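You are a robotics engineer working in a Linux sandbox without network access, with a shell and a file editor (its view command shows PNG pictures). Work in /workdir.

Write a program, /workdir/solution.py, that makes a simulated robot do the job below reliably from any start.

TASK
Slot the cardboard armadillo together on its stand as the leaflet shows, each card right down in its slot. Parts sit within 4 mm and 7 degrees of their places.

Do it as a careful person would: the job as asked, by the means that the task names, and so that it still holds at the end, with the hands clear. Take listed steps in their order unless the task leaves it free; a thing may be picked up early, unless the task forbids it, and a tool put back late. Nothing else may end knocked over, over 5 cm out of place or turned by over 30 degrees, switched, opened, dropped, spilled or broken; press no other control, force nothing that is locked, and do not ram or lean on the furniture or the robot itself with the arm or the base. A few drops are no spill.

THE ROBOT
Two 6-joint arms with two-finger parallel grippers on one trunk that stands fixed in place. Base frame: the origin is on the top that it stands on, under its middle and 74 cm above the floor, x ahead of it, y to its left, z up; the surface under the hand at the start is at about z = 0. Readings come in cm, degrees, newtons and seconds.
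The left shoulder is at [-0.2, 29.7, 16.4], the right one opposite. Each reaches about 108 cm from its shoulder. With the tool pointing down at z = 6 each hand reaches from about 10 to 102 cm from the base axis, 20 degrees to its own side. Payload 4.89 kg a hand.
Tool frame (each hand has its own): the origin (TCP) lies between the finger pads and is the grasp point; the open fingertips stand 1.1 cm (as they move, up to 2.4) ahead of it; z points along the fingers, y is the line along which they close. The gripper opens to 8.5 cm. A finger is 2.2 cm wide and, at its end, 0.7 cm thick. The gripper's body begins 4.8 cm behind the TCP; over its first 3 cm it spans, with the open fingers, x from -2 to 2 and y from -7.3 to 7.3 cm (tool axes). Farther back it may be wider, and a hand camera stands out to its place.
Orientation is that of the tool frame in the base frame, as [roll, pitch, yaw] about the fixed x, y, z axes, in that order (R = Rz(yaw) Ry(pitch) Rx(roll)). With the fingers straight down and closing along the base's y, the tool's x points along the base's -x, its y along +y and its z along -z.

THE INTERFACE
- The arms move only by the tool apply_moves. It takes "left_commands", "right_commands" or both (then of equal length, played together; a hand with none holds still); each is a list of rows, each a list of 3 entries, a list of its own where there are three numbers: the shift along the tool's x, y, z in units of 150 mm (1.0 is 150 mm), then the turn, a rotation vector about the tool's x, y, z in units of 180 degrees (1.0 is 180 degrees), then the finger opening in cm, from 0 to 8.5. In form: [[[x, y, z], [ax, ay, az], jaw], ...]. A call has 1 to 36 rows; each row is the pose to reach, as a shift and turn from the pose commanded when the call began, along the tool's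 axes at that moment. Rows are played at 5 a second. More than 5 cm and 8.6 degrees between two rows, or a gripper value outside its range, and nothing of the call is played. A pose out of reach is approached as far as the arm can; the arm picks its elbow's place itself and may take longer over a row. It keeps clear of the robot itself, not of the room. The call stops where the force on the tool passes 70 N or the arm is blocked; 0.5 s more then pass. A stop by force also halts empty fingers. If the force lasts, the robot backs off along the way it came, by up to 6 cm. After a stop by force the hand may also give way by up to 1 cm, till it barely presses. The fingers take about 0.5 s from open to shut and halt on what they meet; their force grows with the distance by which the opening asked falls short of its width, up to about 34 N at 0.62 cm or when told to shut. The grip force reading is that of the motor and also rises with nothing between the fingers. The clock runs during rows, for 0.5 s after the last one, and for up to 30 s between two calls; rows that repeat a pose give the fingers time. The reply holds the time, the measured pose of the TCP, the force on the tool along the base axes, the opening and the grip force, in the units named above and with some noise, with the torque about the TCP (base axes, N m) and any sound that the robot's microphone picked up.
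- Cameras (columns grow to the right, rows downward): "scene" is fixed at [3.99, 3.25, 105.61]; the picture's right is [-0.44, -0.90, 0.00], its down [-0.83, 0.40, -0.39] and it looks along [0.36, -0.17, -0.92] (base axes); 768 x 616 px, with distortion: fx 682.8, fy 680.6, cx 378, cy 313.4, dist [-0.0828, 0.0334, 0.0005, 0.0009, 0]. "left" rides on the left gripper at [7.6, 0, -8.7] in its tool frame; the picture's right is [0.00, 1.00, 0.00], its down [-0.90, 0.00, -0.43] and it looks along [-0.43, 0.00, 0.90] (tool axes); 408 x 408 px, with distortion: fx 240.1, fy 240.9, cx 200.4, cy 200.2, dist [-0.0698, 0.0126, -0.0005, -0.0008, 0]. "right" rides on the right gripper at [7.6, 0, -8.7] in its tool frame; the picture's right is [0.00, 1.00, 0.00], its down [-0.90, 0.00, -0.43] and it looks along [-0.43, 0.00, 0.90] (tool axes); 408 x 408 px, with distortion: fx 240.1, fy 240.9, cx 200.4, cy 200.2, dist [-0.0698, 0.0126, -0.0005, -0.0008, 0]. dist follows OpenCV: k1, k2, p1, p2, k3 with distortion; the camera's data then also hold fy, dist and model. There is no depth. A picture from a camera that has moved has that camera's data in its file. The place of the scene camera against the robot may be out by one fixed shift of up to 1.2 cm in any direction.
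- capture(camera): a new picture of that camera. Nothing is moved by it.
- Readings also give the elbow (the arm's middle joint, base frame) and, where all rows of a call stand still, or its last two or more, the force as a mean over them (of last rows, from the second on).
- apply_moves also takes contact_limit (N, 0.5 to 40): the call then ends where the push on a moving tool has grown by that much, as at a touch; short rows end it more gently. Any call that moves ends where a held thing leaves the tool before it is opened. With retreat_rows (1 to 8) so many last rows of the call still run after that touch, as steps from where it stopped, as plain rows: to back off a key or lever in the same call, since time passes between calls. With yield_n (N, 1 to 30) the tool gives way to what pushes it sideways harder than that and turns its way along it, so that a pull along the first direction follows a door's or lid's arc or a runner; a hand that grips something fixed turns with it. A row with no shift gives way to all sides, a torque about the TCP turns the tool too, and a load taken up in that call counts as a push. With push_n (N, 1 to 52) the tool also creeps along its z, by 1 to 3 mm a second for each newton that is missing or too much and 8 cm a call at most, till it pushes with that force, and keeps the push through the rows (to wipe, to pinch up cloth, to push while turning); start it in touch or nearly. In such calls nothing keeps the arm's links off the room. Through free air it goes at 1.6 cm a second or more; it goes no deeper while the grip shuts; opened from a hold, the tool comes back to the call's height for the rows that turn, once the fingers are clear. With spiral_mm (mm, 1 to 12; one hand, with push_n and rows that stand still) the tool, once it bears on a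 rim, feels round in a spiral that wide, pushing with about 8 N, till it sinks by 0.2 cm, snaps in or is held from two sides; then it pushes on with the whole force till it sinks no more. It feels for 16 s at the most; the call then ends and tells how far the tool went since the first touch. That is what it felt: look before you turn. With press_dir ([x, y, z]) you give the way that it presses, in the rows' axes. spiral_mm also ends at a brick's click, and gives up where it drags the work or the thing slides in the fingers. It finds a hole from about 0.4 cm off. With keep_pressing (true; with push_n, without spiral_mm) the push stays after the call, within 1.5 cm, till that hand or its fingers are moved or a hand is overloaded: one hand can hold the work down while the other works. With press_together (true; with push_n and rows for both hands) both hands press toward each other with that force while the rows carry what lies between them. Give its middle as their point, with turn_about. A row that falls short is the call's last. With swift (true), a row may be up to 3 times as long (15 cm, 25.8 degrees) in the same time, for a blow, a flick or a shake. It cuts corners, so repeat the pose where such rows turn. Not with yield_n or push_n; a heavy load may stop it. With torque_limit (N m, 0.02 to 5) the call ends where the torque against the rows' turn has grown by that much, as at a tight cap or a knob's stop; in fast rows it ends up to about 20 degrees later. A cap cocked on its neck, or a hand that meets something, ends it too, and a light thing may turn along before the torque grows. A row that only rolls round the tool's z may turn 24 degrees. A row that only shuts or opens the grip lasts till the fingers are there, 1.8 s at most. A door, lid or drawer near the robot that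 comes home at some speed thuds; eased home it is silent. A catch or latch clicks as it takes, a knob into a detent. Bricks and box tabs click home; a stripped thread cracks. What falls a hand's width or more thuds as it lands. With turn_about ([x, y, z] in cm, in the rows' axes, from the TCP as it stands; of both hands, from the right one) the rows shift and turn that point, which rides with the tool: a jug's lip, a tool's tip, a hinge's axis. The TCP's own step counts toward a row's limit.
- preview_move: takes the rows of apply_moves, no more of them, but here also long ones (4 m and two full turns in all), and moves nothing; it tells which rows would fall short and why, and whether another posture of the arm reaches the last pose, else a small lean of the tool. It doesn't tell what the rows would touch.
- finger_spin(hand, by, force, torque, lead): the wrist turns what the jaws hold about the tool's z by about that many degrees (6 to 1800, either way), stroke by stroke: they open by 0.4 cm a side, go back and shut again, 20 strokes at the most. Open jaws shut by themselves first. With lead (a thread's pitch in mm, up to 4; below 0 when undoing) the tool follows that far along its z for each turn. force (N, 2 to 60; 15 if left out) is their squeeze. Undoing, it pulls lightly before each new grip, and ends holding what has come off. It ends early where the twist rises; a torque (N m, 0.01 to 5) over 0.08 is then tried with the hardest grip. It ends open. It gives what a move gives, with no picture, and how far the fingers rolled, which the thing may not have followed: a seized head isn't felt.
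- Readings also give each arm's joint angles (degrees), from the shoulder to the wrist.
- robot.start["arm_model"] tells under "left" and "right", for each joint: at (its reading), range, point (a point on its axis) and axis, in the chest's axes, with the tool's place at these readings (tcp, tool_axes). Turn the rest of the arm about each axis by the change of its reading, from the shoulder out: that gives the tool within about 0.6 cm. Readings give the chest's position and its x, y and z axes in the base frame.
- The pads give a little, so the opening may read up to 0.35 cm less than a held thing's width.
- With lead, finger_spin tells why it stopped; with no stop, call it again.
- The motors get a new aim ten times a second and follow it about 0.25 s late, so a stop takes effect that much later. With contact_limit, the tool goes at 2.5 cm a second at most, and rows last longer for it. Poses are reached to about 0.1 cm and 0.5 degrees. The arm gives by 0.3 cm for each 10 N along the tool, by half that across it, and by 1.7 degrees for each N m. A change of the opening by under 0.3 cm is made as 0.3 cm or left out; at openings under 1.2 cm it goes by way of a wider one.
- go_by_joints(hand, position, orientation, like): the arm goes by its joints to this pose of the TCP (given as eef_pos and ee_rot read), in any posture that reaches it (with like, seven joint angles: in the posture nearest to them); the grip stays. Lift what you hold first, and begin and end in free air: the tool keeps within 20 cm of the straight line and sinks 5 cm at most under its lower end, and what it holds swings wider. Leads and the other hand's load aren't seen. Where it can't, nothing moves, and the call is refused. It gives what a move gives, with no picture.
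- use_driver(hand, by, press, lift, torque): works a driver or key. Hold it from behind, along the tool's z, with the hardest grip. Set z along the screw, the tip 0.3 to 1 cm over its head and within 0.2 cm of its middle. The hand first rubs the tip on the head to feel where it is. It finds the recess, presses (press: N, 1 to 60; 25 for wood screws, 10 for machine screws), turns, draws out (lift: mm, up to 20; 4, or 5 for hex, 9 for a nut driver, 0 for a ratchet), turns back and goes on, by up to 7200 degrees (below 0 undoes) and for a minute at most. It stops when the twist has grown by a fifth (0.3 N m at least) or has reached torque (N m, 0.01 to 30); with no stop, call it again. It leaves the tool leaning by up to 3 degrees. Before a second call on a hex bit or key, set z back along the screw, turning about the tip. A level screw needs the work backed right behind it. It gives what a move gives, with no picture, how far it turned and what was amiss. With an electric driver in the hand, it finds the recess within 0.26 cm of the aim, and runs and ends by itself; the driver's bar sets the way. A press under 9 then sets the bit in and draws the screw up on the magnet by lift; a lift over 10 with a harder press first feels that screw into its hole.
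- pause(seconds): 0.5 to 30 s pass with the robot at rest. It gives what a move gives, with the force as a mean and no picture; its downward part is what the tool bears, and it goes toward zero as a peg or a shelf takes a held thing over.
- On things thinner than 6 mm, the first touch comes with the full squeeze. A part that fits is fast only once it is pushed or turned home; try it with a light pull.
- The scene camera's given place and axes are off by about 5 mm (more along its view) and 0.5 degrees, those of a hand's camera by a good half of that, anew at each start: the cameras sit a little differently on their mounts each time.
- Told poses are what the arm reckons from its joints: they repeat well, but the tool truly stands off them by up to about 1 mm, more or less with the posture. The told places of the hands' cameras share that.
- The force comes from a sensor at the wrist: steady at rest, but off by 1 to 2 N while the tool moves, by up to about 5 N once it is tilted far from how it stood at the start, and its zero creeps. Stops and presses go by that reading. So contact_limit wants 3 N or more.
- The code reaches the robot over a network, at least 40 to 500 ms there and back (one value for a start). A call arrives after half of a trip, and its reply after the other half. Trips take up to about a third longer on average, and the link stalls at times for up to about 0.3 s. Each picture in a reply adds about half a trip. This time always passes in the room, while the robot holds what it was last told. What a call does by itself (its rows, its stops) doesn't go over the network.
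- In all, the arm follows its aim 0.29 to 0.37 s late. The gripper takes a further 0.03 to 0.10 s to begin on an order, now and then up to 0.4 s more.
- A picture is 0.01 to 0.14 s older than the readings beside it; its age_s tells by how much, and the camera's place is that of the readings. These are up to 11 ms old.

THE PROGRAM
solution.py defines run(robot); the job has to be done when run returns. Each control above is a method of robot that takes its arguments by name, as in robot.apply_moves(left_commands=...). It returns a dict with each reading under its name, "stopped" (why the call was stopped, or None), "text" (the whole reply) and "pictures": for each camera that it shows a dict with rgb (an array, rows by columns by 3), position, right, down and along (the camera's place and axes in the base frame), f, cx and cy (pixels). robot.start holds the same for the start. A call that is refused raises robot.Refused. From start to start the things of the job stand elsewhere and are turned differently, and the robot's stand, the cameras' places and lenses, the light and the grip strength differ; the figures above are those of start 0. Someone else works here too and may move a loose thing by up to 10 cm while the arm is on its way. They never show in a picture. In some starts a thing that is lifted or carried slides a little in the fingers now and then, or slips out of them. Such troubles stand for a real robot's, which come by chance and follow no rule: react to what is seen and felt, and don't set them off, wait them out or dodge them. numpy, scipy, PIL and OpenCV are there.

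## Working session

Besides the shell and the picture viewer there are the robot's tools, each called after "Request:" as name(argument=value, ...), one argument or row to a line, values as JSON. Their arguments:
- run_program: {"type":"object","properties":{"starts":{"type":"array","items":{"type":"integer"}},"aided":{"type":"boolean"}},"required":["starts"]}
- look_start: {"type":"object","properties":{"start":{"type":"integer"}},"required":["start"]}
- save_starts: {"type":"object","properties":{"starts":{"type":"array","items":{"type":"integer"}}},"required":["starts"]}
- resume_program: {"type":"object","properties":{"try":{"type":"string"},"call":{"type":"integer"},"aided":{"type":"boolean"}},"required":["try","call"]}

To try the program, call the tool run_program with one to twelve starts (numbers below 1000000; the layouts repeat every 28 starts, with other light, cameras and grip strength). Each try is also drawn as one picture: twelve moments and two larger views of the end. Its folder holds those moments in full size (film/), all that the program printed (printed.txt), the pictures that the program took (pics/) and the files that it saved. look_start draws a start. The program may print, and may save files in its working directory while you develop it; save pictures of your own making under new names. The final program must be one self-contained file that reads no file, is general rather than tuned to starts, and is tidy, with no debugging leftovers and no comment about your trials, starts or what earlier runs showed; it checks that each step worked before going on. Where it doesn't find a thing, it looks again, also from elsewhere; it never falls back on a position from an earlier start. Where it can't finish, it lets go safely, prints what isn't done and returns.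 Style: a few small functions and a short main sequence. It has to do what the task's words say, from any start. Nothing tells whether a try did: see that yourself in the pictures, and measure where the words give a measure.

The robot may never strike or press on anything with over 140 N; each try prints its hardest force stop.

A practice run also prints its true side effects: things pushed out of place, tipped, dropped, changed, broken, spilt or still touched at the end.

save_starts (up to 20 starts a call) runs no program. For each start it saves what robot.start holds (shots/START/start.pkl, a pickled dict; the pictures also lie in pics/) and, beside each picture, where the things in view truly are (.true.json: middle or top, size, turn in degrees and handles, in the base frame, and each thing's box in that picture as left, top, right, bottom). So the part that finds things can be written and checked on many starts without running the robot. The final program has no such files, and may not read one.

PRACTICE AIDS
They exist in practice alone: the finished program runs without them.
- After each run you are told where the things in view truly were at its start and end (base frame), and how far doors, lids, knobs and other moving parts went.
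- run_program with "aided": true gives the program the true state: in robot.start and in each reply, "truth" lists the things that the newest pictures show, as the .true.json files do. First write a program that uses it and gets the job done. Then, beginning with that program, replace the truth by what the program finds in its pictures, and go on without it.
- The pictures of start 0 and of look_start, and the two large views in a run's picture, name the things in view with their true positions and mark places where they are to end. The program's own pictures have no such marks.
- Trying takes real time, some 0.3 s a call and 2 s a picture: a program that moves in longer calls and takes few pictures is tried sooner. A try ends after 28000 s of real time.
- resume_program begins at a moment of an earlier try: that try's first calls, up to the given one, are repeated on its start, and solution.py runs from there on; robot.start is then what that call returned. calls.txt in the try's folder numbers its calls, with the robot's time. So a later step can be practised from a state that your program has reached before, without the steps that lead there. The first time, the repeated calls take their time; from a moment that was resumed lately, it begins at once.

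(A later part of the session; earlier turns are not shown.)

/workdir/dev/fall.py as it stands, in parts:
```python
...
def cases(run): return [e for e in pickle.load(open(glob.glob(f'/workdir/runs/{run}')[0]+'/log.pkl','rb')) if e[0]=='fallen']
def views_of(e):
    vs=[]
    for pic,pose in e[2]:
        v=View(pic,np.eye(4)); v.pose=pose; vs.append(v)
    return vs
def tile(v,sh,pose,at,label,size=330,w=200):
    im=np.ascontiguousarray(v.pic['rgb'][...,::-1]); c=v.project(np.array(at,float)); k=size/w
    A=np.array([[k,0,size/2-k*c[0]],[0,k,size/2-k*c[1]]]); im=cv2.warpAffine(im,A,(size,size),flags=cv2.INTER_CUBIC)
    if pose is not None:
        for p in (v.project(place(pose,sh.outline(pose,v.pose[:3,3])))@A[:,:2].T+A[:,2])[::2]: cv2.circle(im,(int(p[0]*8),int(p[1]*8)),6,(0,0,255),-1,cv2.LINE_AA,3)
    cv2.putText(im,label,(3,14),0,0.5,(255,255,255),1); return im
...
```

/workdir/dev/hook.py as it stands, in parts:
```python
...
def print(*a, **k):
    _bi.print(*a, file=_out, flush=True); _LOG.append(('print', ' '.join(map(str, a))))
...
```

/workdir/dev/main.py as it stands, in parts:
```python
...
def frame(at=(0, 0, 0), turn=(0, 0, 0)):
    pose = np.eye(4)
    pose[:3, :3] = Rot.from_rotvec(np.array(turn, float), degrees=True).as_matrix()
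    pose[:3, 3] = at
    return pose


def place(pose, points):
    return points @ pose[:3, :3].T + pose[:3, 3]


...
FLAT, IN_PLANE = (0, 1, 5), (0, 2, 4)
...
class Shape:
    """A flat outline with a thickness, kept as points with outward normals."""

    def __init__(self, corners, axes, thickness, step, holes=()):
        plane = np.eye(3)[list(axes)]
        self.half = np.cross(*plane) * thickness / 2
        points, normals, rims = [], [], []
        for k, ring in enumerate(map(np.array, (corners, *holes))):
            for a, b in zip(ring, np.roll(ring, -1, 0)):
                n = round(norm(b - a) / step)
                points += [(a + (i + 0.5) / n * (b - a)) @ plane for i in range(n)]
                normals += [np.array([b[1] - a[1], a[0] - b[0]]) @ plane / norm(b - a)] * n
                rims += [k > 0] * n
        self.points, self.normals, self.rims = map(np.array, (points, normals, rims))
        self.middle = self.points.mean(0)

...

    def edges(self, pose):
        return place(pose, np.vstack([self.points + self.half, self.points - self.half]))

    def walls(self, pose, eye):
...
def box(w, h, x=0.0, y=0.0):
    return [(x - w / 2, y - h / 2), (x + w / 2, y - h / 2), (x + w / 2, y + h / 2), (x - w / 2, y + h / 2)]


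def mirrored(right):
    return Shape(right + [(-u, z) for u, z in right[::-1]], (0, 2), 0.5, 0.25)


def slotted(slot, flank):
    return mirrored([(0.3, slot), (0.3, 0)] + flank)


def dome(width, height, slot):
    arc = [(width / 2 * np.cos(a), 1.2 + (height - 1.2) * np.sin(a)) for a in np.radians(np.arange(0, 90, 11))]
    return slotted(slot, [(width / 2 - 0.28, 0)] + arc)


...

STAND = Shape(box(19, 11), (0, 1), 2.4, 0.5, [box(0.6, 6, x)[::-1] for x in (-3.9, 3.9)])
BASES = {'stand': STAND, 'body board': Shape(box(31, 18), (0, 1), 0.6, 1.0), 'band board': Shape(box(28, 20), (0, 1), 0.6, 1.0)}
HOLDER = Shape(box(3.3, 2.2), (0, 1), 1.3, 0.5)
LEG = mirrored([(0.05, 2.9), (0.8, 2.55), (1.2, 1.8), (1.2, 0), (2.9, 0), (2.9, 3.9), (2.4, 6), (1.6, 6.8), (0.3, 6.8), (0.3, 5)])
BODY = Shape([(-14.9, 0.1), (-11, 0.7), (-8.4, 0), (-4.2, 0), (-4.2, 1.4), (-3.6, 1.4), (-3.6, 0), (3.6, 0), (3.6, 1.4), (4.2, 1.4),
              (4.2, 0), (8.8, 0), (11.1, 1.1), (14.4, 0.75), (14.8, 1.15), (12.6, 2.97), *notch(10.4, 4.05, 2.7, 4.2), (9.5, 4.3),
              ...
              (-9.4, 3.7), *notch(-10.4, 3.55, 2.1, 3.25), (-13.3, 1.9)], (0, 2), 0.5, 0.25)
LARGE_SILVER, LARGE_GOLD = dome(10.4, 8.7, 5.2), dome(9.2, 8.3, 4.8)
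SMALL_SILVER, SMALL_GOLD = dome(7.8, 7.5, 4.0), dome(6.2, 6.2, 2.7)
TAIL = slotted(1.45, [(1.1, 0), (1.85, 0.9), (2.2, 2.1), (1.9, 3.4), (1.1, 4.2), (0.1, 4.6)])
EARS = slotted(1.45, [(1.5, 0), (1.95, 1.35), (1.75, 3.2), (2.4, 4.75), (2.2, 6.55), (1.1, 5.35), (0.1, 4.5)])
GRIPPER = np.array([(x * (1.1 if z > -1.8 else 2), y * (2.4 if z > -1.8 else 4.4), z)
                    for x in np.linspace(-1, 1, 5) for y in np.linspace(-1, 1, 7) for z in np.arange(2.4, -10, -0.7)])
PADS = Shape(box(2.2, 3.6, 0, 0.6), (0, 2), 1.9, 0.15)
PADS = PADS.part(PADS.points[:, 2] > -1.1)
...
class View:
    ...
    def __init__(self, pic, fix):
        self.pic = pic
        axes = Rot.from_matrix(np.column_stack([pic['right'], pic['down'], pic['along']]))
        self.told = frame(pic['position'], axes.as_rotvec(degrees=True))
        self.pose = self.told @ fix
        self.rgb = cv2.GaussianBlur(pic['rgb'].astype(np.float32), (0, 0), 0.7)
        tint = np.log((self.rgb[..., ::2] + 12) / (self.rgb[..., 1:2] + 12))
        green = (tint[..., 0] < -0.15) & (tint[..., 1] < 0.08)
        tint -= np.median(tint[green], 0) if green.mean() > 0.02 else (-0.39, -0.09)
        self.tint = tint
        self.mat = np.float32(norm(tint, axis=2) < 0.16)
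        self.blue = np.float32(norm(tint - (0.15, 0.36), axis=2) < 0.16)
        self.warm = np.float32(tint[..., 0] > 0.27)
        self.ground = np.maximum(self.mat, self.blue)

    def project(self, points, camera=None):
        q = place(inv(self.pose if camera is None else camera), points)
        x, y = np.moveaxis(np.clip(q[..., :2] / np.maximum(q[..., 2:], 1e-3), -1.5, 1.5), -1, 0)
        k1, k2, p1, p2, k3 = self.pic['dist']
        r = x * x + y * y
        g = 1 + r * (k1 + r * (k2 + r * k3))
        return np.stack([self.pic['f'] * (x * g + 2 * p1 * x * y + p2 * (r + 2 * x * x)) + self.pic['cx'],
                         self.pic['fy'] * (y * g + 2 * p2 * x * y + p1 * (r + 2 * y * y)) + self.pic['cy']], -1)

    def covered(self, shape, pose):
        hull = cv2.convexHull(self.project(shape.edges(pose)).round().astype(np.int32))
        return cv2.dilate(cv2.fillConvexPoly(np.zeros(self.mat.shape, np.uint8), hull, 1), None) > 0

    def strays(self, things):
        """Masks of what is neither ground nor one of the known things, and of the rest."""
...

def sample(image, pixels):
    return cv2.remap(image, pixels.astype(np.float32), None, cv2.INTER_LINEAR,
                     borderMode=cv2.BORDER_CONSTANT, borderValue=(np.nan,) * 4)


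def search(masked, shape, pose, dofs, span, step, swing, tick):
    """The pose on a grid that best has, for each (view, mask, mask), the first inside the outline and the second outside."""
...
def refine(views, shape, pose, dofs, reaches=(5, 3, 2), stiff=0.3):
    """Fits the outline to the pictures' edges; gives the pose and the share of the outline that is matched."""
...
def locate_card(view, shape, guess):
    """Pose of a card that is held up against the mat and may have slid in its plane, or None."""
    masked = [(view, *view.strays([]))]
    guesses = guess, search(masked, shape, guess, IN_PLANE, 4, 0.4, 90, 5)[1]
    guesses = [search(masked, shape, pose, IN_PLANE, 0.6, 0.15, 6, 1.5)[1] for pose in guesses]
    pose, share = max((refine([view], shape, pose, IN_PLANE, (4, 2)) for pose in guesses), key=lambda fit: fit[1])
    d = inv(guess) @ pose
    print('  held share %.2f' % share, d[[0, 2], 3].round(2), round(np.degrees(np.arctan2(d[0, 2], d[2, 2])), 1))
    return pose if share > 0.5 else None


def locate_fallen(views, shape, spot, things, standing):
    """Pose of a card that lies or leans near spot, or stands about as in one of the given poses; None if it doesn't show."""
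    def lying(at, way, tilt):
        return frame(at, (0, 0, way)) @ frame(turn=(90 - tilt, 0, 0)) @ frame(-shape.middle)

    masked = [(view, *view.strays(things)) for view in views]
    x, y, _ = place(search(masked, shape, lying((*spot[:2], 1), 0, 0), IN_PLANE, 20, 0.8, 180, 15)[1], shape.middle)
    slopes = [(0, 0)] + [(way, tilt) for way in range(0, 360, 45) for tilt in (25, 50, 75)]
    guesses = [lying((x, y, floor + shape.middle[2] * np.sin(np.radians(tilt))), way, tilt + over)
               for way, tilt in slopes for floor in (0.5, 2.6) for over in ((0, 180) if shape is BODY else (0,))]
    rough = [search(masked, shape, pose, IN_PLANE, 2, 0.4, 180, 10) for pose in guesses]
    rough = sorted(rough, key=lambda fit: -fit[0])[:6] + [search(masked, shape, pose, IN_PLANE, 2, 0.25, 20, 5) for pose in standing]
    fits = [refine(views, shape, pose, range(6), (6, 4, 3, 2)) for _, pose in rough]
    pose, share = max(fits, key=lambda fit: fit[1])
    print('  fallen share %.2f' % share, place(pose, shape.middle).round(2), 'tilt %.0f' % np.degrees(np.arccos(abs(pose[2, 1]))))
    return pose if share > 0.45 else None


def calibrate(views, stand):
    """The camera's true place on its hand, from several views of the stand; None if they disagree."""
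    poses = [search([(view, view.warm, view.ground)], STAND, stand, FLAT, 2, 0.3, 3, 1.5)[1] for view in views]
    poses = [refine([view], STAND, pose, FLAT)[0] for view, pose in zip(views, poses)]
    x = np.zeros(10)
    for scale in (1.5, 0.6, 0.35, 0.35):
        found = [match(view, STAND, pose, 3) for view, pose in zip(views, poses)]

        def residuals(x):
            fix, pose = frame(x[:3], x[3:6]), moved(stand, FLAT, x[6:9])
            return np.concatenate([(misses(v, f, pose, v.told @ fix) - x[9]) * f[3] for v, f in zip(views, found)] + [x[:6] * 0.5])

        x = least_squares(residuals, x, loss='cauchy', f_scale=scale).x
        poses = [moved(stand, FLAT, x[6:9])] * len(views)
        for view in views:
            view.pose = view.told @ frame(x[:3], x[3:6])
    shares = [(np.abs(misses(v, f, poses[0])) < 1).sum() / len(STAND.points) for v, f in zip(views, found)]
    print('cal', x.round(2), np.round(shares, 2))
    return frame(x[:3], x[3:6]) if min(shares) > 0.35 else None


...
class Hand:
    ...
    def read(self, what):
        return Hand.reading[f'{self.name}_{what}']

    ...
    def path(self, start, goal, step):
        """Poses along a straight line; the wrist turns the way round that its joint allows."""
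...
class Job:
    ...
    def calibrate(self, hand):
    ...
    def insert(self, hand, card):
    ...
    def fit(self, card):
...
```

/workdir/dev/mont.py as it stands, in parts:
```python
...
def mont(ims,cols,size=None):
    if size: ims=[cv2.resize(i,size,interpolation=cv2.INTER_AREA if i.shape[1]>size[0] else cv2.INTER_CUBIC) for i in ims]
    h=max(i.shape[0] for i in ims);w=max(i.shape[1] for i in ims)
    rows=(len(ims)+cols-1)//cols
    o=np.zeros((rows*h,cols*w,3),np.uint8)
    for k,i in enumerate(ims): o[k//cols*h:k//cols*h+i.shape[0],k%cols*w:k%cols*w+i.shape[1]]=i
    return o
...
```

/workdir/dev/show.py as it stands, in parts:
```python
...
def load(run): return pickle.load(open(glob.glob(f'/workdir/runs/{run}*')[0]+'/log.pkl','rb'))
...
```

View /workdir/view/a.png

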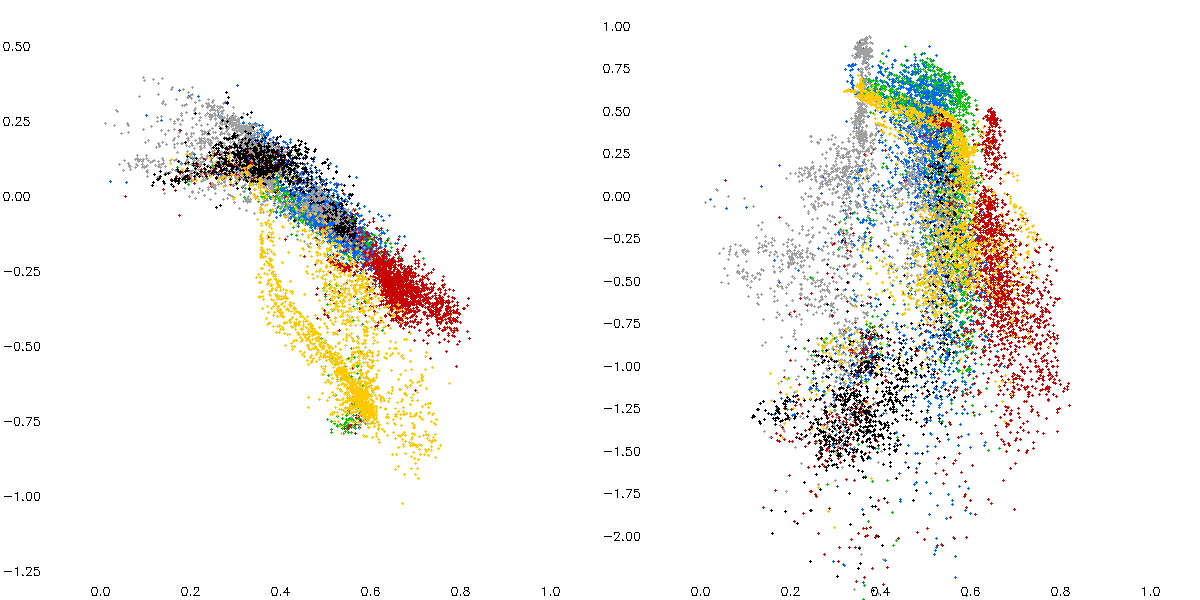

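```bash
cd /workdir; python3 - <<'E'
s=open('/workdir/dev/main.py').read()
def sub(a,b):
    global s
    assert s.count(a)>=1,a
    s=s.replace(a,b)
sub('''    def __init__(self, corners, axes, thickness, step, holes=()):
''','''    def __init__(self, colour, corners, axes, thickness, step, holes=()):
        self.colour = colour
''')
sub('''    def edges(self, pose):
        return place(pose, np.vstack([self.points + self.half, self.points - self.half]))
''','''    def skin(self, pose):
        """Points all over both faces."""
        spokes = self.points[::2] - self.middle
        face = np.vstack([self.middle + spokes * t for t in np.linspace(0, 1, int(abs(spokes).max() / 0.7))])
        return place(pose, np.vstack([face + self.half, face - self.half]))
''')
sub('''def mirrored(right):
    return Shape(right''','''def mirrored(colour, right):
    return Shape(colour, right''')
sub('''def slotted(slot, flank):
    return mirrored([''','''def slotted(colour, slot, flank):
    return mirrored(colour, [''')
sub('def dome(width','def dome(colour, width'); sub('return slotted(slot, [(width','return slotted(colour, slot, [(width')
sub('STAND = Shape(box',"STAND = Shape('wood', box"); sub('HOLDER = Shape(box',"HOLDER = Shape('wood', box")
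sub("""BASES = {'stand': STAND, 'body board': Shape(box(31, 18), (0, 1), 0.6, 1.0), 'band board': Shape(box(28, 20), (0, 1), 0.6, 1.0)}
""","""BASES = {'stand': STAND, 'body board': Shape('ground', box(31, 18), (0, 1), 0.6, 1.0),
         'band board': Shape('ground', box(28, 20), (0, 1), 0.6, 1.0)}
TABLE = Shape('ground', box(30, 30), (0, 1), 0, 0.5)
LEAFLET = Shape('any', box(60, 30, -4, 15), (1, 2), 0, 0.7)
""")
sub('LEG = mirrored([',"LEG = mirrored('brown', ["); sub('BODY = Shape([',"BODY = Shape('brown', [")
sub('dome(10.4',"dome('silver', 10.4"); sub('dome(9.2',"dome('gold', 9.2"); sub('dome(7.8',"dome('silver', 7.8"); sub('dome(6.2',"dome('gold', 6.2")
sub('TAIL = slotted(',"TAIL = slotted('black', "); sub('EARS = slotted(',"EARS = slotted('brown', "); sub('PADS = Shape(box',"PADS = Shape('black', box")
sub('''        self.tint = tint
''','')
a=s.index('        self.mat = np.float32'); b=s.index('    def project(')
s=s[:a]+'''        red, blue = tint[..., 0], tint[..., 1]
        self.mat = np.float32(norm(tint, axis=2) < 0.16)
        self.blue = np.float32(norm(tint - (0.15, 0.36), axis=2) < 0.16)
        self.warm = np.float32(red > 0.27)
        self.ground = np.maximum(self.mat, self.blue)
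        dark, gold = self.rgb.mean(2) < 0.45 * np.median(self.rgb), blue < 0.3 - 1.05 * red
        self.colours = {'gold': gold, 'brown': (red > 0.61) & ~gold, 'silver': (blue > 0.1) & ~dark, 'black': (red < 0.48) & dark}

'''+s[b:]
a=s.index('    def covered('); b=s.index('def sample(')
s=s[:a]+'''    def strays(self, colour, things):
        """Masks of what may be a card of this colour, being neither ground nor one of the things, and of all else."""
        known = self.ground > 0
        for shape, pose in things:
            if shape.colour != 'ground':
                hull = cv2.convexHull(self.project(shape.skin(pose)).round().astype(np.int32))
                area = cv2.dilate(cv2.fillConvexPoly(np.zeros(known.shape, np.uint8), hull, 1), None) > 0
                known |= area if shape.colour in (colour, 'any') else area & ~self.colours[colour]
        return np.float32(~known), np.float32(known)


'''+s[b:]
sub('masked = [(view, *view.strays([]))]','masked = [(view, 1 - view.ground, view.ground)]')
a=s.index('def locate_fallen('); b=s.index('def calibrate(')
s=s[:a]+'''def overlap(masked, shape, at, turns, margin):
    """For many poses of the shape's middle at once, how well the first masks lie inside its outline and the second outside."""
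    every, score = len(shape.points) // 40, 0
    rings = [(shape.points - shape.middle + shape.normals * d)[::every] @ turns.swapaxes(1, 2) + at[:, None] for d in (-margin, margin)]
    for view, *masks in masked:
        inner, outer = (sample(mask, view.project(ring)) for mask, ring in zip(masks, rings))
        score += np.nan_to_num(inner * outer).mean(1) / len(masked)
    return score * (rings[0][..., 2].min(1) > -margin)


def locate_fallen(views, shape, spot, things):
    """Pose of a card that has come to rest anyhow near spot, or None: random poses are bettered step by step."""
    masked, rng = [(view, *view.strays(shape.colour, things)) for view in views], np.random.default_rng(0)
    at = rng.uniform((spot[0] - 18, spot[1] - 18, 0), (spot[0] + 18, spot[1] + 18, 17), (30000, 8, 3))
    solid = np.mean([np.nan_to_num(sample(cv2.blur(stray, (5, 5)), view.project(at))) for view, stray, _ in masked], 0)
    at = rng.choice(at.reshape(-1, 3), 30000, p=(solid.ravel() ** 4 + 1e-9) / (solid ** 4 + 1e-9).sum(dtype=float))
    turns = Rot.random(len(at), rng).as_matrix()
    for count, margin in ((1500, 1.0), (400, 0.7), (100, 0.45), (40, 0.3)):
        score = overlap(masked, shape, at, turns, margin)
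        at, turns, score = (values[np.argsort(-score)[:count]] for values in (at, turns, score))
        for _ in range(25):
            wobble = rng.normal(0, margin * rng.random((count, 1)), (count, 6))
            tried = at + wobble[:, :3], turns @ Rot.from_rotvec(wobble[:, 3:] / np.ptp(shape.points, axis=0)[[2, 0, 0]] * 3).as_matrix()
            new = overlap(masked, shape, *tried, margin)
            at[new > score], turns[new > score], score = tried[0][new > score], tried[1][new > score], np.maximum(new, score)
    fits = []
    for k in np.argsort(-score)[:8]:
        pose = frame(at[k], Rot.from_matrix(turns[k]).as_rotvec(degrees=True)) @ frame(-shape.middle)
        pose = refine(views, shape, pose, range(6), (5, 3))[0]
        pose, share = refine(views, shape, search(masked, shape, pose, IN_PLANE, 0.6, 0.2, 180, 6)[1], range(6), (3, 2))
        fits.append((overlap(masked, shape, place(pose, shape.middle[None]), pose[None, :3, :3], 0.3)[0], share, pose))
    score, share, pose = max(fits, key=lambda fit: fit[0] + fit[1])
    print('  fallen share %.2f' % share, place(pose, shape.middle).round(2), 'tilt %.0f' % np.degrees(np.arccos(abs(pose[2, 1]))), 'score %.2f' % score)
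    return pose if score > 0.15 and share > 0.4 else None


'''+s[b:]
open('/workdir/dev/main.py','w').write(s)
E
cat > dev/t_fall.py <<'E'
"""offline test of locate_fallen on logged cases: t_fall.py RUN:idx,... """
import sys; sys.path.insert(0,'/workdir/dev')
from fall import *
import time,io,contextlib
from multiprocessing import Pool
NAME={'LARGE_SILVER':'large silver','SMALL_SILVER':'small silver','LARGE_GOLD':'large gold','SMALL_GOLD':'small gold','TAIL':'tail','EARS':'ear','LEG':'leg','BODY':'body card'}
def things_of(e):
    T=[((BASES[n] if n in BASES else getattr(M,n)),p) for n,p in e[4] if p[2,3]>-5]
    if 'LEAFLET' not in [n for n,_ in e[4]]: T.append((LEAFLET,frame((e[8]-9.6,0,0),(0,28,0))))
    return T
def one(a):
    tag,e=a; cv2.setNumThreads(1); sh=getattr(M,e[1]); vs=views_of(e); t=time.time(); o=io.StringIO()
    with contextlib.redirect_stdout(o): p=locate_fallen(vs,sh,e[3],things_of(e))
    T=[t for t in e[7] or [] if NAME[e[1]] in t['name']]
    at=place(p,sh.middle) if p is not None else np.array((*e[3][:2],1))
    T=sorted(T,key=lambda t:norm(t['centre']-at)) if p is not None else T
    err=min([norm(place(p,(sh.points.max(0)+sh.points.min(0))/2)-t['centre']) for t in T]+[99]) if p is not None else -1
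    return '%s %s %s err %.2f %s %.0fs'%(tag,e[1],o.getvalue().strip()[13:],err,[t['centre'] for t in T] if not 0<=err<0.4 else '',time.time()-t),err,[tile(v,sh,p,at,tag) for v in vs[:2]]
if __name__=='__main__':
    jobs=[]
    for a in sys.argv[1:]:
        run,idx=a.split(':'); C=cases(run); L=pickle.load(open(f'/workdir/runs/{run}/log.pkl','rb'))
        lx=[t['centre'][0] for c in L if c[0]=='call' for t in c[3].get('truth',[]) if 'leaflet' in t['name']][:1]
        jobs+=[('%s:%s'%(run.split('start')[1],i),C[int(i)]+tuple(lx)) for i in (idx.split(',') if idx!='all' else range(len(C)))]
    ims=[]
    for txt,err,t in Pool(2).map(one,jobs):
        print(txt)
        if not 0<=err<0.4: ims+=t
    if ims: cv2.imwrite('/workdir/view/a.png',mont(ims[:16],4))
E
OMP_NUM_THREADS=1 OPENBLAS_NUM_THREADS=1 python3 dev/t_fall.py 021_start4:0,1,7,12,14,15,18 021_start5:0,1,7,8,10,11 021_start8:0,1,2,3 021_start12:0,1,2,4 021_start16:0,3,9,15,21,22,24,26
```

```text
4:0 LEG 0.97 [41.97 20.05  1.03] tilt 3 score 0.54 err 0.14  4s
4:1 LARGE_GOLD 0.99 [41.71 -4.4   0.39] tilt 2 score 0.32 err 0.11  3s
4:7 SMALL_SILVER 0.89 [33.16 20.91  2.33] tilt 22 score 0.54 err 0.26  3s
4:12 SMALL_SILVER 0.98 [ 29.22 -32.05   0.92] tilt 2 score 0.94 err 0.05  3s
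4:14 SMALL_GOLD 0.84 [ 39.38 -27.36   3.01] tilt 51 score 0.15 err 0.23  4s
4:15 TAIL 0.38 [29.9  18.98  1.59] tilt 41 score 0.30 err -1.00 [[26.3, 9.5, 2.2]] 4s
4:18 EARS 0.32 [30.18 19.03  2.33] tilt 35 score 0.35 err -1.00 [[35.2, 8.3, 1.9]] 3s
5:0 LARGE_SILVER 0.79 [ 33.03 -27.44   4.  ] tilt 90 score 0.21 err 0.04  3s
5:1 LARGE_GOLD 1.00 [ 40.53 -10.75   0.35] tilt 2 score 0.21 err 0.16  3s
5:7 SMALL_SILVER 0.38 [ 39.89 -11.34   1.04] tilt 14 score 0.26 err -1.00 [[33.0, -22.6, 4.4], [33.5, -17.8, 4.4]] 4s
5:8 SMALL_GOLD 0.41 [31.32 -5.12  0.33] tilt 1 score 0.36 err 0.60 [[30.9, -5.1, 0.3], [46.9, -23.9, 3.7]] 6s
5:10 SMALL_GOLD 0.46 [ 42.88 -11.48   2.15] tilt 51 score 0.12 err -1.00 [[35.4, 3.5, 8.7], [47.2, -23.9, 3.7]] 5s
5:11 EARS 0.81 [24.85 -2.09  0.38] tilt 4 score 0.48 err 0.20  3s
8:0 LARGE_GOLD 0.83 [ 36.17 -18.07  10.52] tilt 78 score 0.14 err -1.00 [[41.5, -13.4, 9.6], [35.8, -18.1, 11.4]] 4s
8:1 SMALL_SILVER 0.98 [35.13 20.    1.99] tilt 16 score 0.75 err 0.19  4s
8:2 SMALL_SILVER 0.93 [ 39.58 -25.62   3.31] tilt 57 score 0.73 err 0.09  4s
8:3 SMALL_GOLD 0.94 [ 49.56 -19.01   0.37] tilt 3 score 0.35 err 0.07  4s
12:0 LARGE_SILVER 0.88 [30.21 -5.14 14.13] tilt 90 score 0.29 err 0.07  3s
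12:1 LARGE_GOLD 0.99 [ 37.96 -13.13   0.34] tilt 0 score 0.39 err 0.05  3s
12:2 LARGE_GOLD 0.98 [ 33.2  -14.72   0.62] tilt 4 score 0.33 err 0.10  3s
12:4 SMALL_SILVER 0.99 [34.89  9.06  1.54] tilt 25 score 0.69 err 0.18  3s
16:0 LARGE_SILVER 0.98 [36.23 -6.63  1.75] tilt 17 score 0.31 err 0.11  3s
16:3 LARGE_GOLD 0.87 [ 44.68 -36.51   4.31] tilt 90 score 0.09 err -1.00 [[45.4, -36.5, 3.9], [21.2, -42.7, 4.8]] 3s
16:9 LARGE_GOLD 0.87 [27.43 -5.55  4.7 ] tilt 65 score 0.30 err 0.07  3s
16:15 SMALL_SILVER 0.47 [27.75 -6.68  4.38] tilt 80 score 0.01 err -1.00 [[20.9, -33.1, 4.4], [26.8, -28.2, 4.4]] 4s
16:21 SMALL_SILVER 0.95 [34.84 -5.56  2.05] tilt 28 score 0.33 err 0.24  3s
16:22 SMALL_GOLD 0.43 [ 33.63 -10.87   0.69] tilt 12 score 0.28 err 0.64 [[33.7, -11.0, 0.8], [34.8, -32.5, 3.7]] 4s
16:24 SMALL_GOLD 0.40 [ 28.19 -14.39   0.24] tilt 2 score 0.35 err 0.61 [[28.0, -14.5, 0.3], [36.7, 3.5, 8.7]] 3s
16:26 TAIL 0.27 [26.11 -8.48  2.13] tilt 27 score 0.14 err -1.00 [[43.5, -33.9, 0.6]] 4s
```

```bash
cd /workdir; cat > dev/mask.py <<'E'
"""mask.py RUN:idx ... : stray masks"""
import sys; sys.path.insert(0,'/workdir/dev')
from t_fall import *
ims=[]
for a in sys.argv[1:]:
    run,i=a.split(':'); L=pickle.load(open(f'/workdir/runs/{run}/log.pkl','rb'))
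    lx=[t['centre'][0] for c in L if c[0]=='call' for t in c[3].get('truth',[]) if 'leaflet' in t['name']][:1]
    e=cases(run)[int(i)]+tuple(lx)
    for v in views_of(e)[:4]:
        m=v.strays(getattr(M,e[1]).colour,things_of(e))[0]>0; im=v.pic['rgb'][...,::-1].copy(); im[m]=im[m]//2+np.uint8((127,0,127)); ims.append(cv2.resize(im,(330,330),interpolation=cv2.INTER_AREA))
cv2.imwrite('/workdir/view/a.png',mont(ims,len(ims)//(len(sys.argv)-1)))
E
python3 dev/mask.py 021_start5:1 021_start4:15
```

```text
(no output)
```

View /workdir/view/a.png

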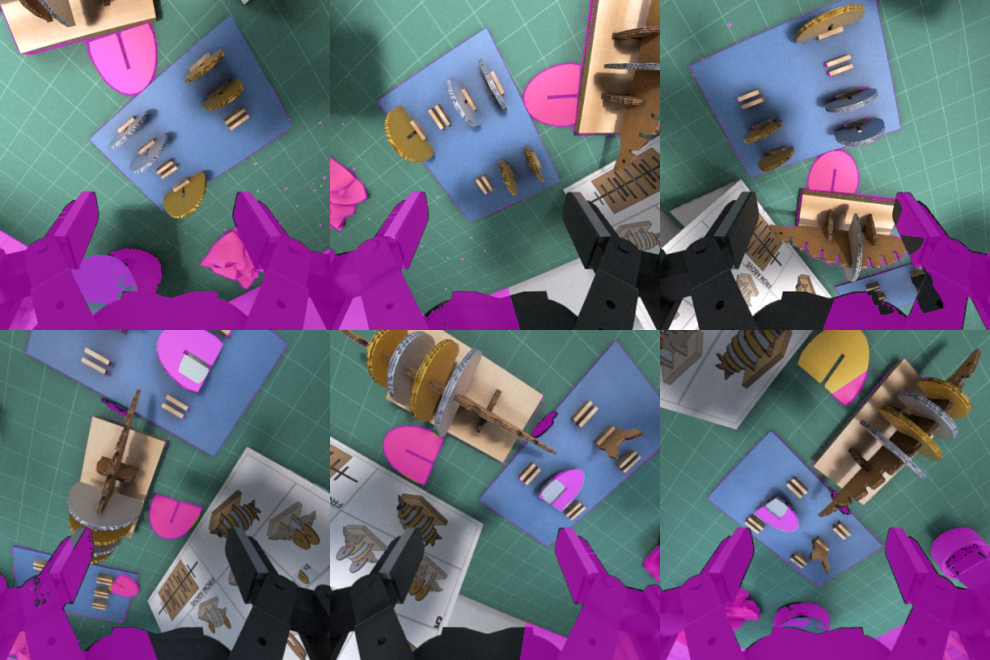

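```bash
cd /workdir; cat > /tmp/d.py <<'E'
import sys; sys.path.insert(0,'/workdir/dev')
from t_fall import *
e=cases('021_start5')[1]+(66.,); sh=LARGE_GOLD; pose=e[6]
for v in views_of(e):
    m=v.strays(sh.colour,things_of(e))
    r=[sample(k,v.project(place(pose,sh.points+sh.normals*d))[None])[0] for k,d in zip(m,(-0.3,0.3))]
    print([np.nanmean(x) for x in r], overlap([(v,*m)],sh,place(pose,sh.middle[None]),pose[None,:3,:3],0.3), m[0].dtype, m[0].flags['C_CONTIGUOUS'])
print(sh.middle, len(sh.points))
E
python3 /tmp/d.py
```

```text
[np.float32(1.0), np.float32(0.20558846)] [0.19] float32 True
[np.float32(1.0), np.float32(0.27867314)] [0.3] float32 True
[np.float32(1.0), np.float32(0.15415826)] [0.15] float32 True
[0.   0.   3.27] 155
```

```bash
cd /workdir; python3 - <<'E'
s=open('/workdir/dev/main.py').read()
def sub(a,b):
    global s
    assert s.count(a)>=1,a
    s=s.replace(a,b)
sub('''            if shape.colour != 'ground':
                hull = cv2.convexHull(self.project(shape.skin(pose)).round().astype(np.int32))
                area = cv2.dilate(cv2.fillConvexPoly(np.zeros(known.shape, np.uint8), hull, 1), None) > 0
                known |= area if shape.colour in (colour, 'any') else area & ~self.colours[colour]
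        return np.float32(~known), np.float32(known)
''','''            pixels = self.project(shape.skin(pose)).round().astype(np.int32)
            pixels = pixels[(abs(pixels - 204) < 270).all(1)]
            if shape.colour != 'ground' and len(pixels):
                area = cv2.fillConvexPoly(np.zeros(known.shape, np.uint8), cv2.convexHull(pixels), 1) > 0
                known |= area if shape.colour in (colour, 'any') else area & ~self.colours[colour]
        known = cv2.dilate(np.float32(known), None)
        return 1 - known, known
''')
sub('(100, 0.45), (40, 0.3)','(100, 0.5), (40, 0.35)')
sub('pose[None, :3, :3], 0.3)','pose[None, :3, :3], 0.4)')
sub('IN_PLANE, 0.6, 0.2, 180, 6)','IN_PLANE, 0.6, 0.3, 180, 6)')
open('/workdir/dev/main.py','w').write(s)
E
export OMP_NUM_THREADS=1 OPENBLAS_NUM_THREADS=1; python3 dev/t_fall.py 021_start4:0,1,7,12,14,15,18 021_start5:0,1,7,8,10,11 021_start8:0,1,2,3 021_start12:0,1,2,4 021_start16:0,3,9,15,21,22,24,26 | cut -c1-130
```

```text
4:0 LEG 0.97 [41.97 20.05  1.02] tilt 3 score 0.88 err 0.13  3s
4:1 LARGE_GOLD 0.99 [41.71 -4.4   0.39] tilt 2 score 0.75 err 0.11  4s
4:7 SMALL_SILVER 0.89 [33.16 20.91  2.35] tilt 22 score 0.77 err 0.27  3s
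4:12 SMALL_SILVER 0.98 [ 29.22 -32.05   0.92] tilt 2 score 0.98 err 0.05  3s
4:14 SMALL_GOLD 0.85 [ 39.35 -27.52   2.94] tilt 47 score 0.56 err 0.06  3s
4:15 TAIL 0.37 [29.89 19.16  1.46] tilt 42 score 0.45 err -1.00 [[26.3, 9.5, 2.2]] 4s
4:18 EARS 0.80 [35.1   8.45  1.91] tilt 38 score 0.59 err 0.09  3s
5:0 LARGE_SILVER 0.26 [ 33.59 -41.82  13.67] tilt 18 score 0.28 err -1.00 [[33.0, -27.4, 5.0]] 3s
5:1 LARGE_GOLD 1.00 [ 40.53 -10.75   0.34] tilt 2 score 0.71 err 0.16  3s
5:7 SMALL_SILVER 0.48 [ 40.01 -11.34   1.7 ] tilt 23 score 0.45 err 8.97 [[33.5, -17.8, 4.4], [33.0, -22.6, 4.4]] 4s
5:8 SMALL_GOLD 1.00 [31.27 -5.78  0.43] tilt 1 score 0.71 err 0.23  3s
5:10 SMALL_GOLD 0.40 [ 42.26 -10.85   0.45] tilt 8 score 0.36 err -1.00 [[35.4, 3.5, 8.7], [47.2, -23.9, 3.7]] 3s
5:11 EARS 0.81 [24.84 -2.09  0.37] tilt 4 score 0.77 err 0.19  3s
8:0 LARGE_GOLD 0.84 [ 36.17 -18.07  10.52] tilt 78 score 0.31 err 0.09  3s
8:1 SMALL_SILVER 0.99 [35.13 20.    1.99] tilt 16 score 0.79 err 0.19  3s
8:2 SMALL_SILVER 0.93 [ 39.58 -25.62   3.3 ] tilt 57 score 0.79 err 0.08  3s
8:3 SMALL_GOLD 0.95 [ 49.56 -19.01   0.37] tilt 3 score 0.72 err 0.07  3s
12:0 LARGE_SILVER 0.88 [30.2  -5.14 14.13] tilt 89 score 0.32 err 0.06  3s
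12:1 LARGE_GOLD 0.99 [ 37.96 -13.13   0.34] tilt 0 score 0.73 err 0.05  3s
12:2 LARGE_GOLD 0.98 [ 33.2  -14.72   0.62] tilt 3 score 0.67 err 0.09  3s
12:4 SMALL_SILVER 0.99 [34.89  9.06  1.54] tilt 24 score 0.75 err 0.18  3s
16:0 LARGE_SILVER 0.98 [36.23 -6.62  1.76] tilt 16 score 0.69 err 0.11  2s
16:3 LARGE_GOLD 0.87 [ 44.68 -36.51   4.3 ] tilt 90 score 0.26 err 0.07  3s
16:9 LARGE_GOLD 0.92 [27.41 -5.53  4.77] tilt 65 score 0.61 err 0.08  3s
16:15 SMALL_SILVER 0.43 [27.92 -6.78  4.33] tilt 82 score 0.17 err 21.37 [[26.8, -28.2, 4.4], [20.9, -33.1, 4.4]] 3s
16:21 SMALL_SILVER 0.95 [34.83 -5.55  2.06] tilt 28 score 0.60 err 0.25  3s
16:22 SMALL_GOLD 0.93 [ 33.09 -11.16   0.83] tilt 12 score 0.60 err 0.08  3s
16:24 SMALL_GOLD 1.00 [ 28.52 -14.92   0.41] tilt 2 score 0.73 err 0.09  3s
16:26 TAIL 0.29 [26.06 -8.4   2.37] tilt 30 score 0.37 err -1.00 [[43.5, -33.9, 0.6]] 3s
```

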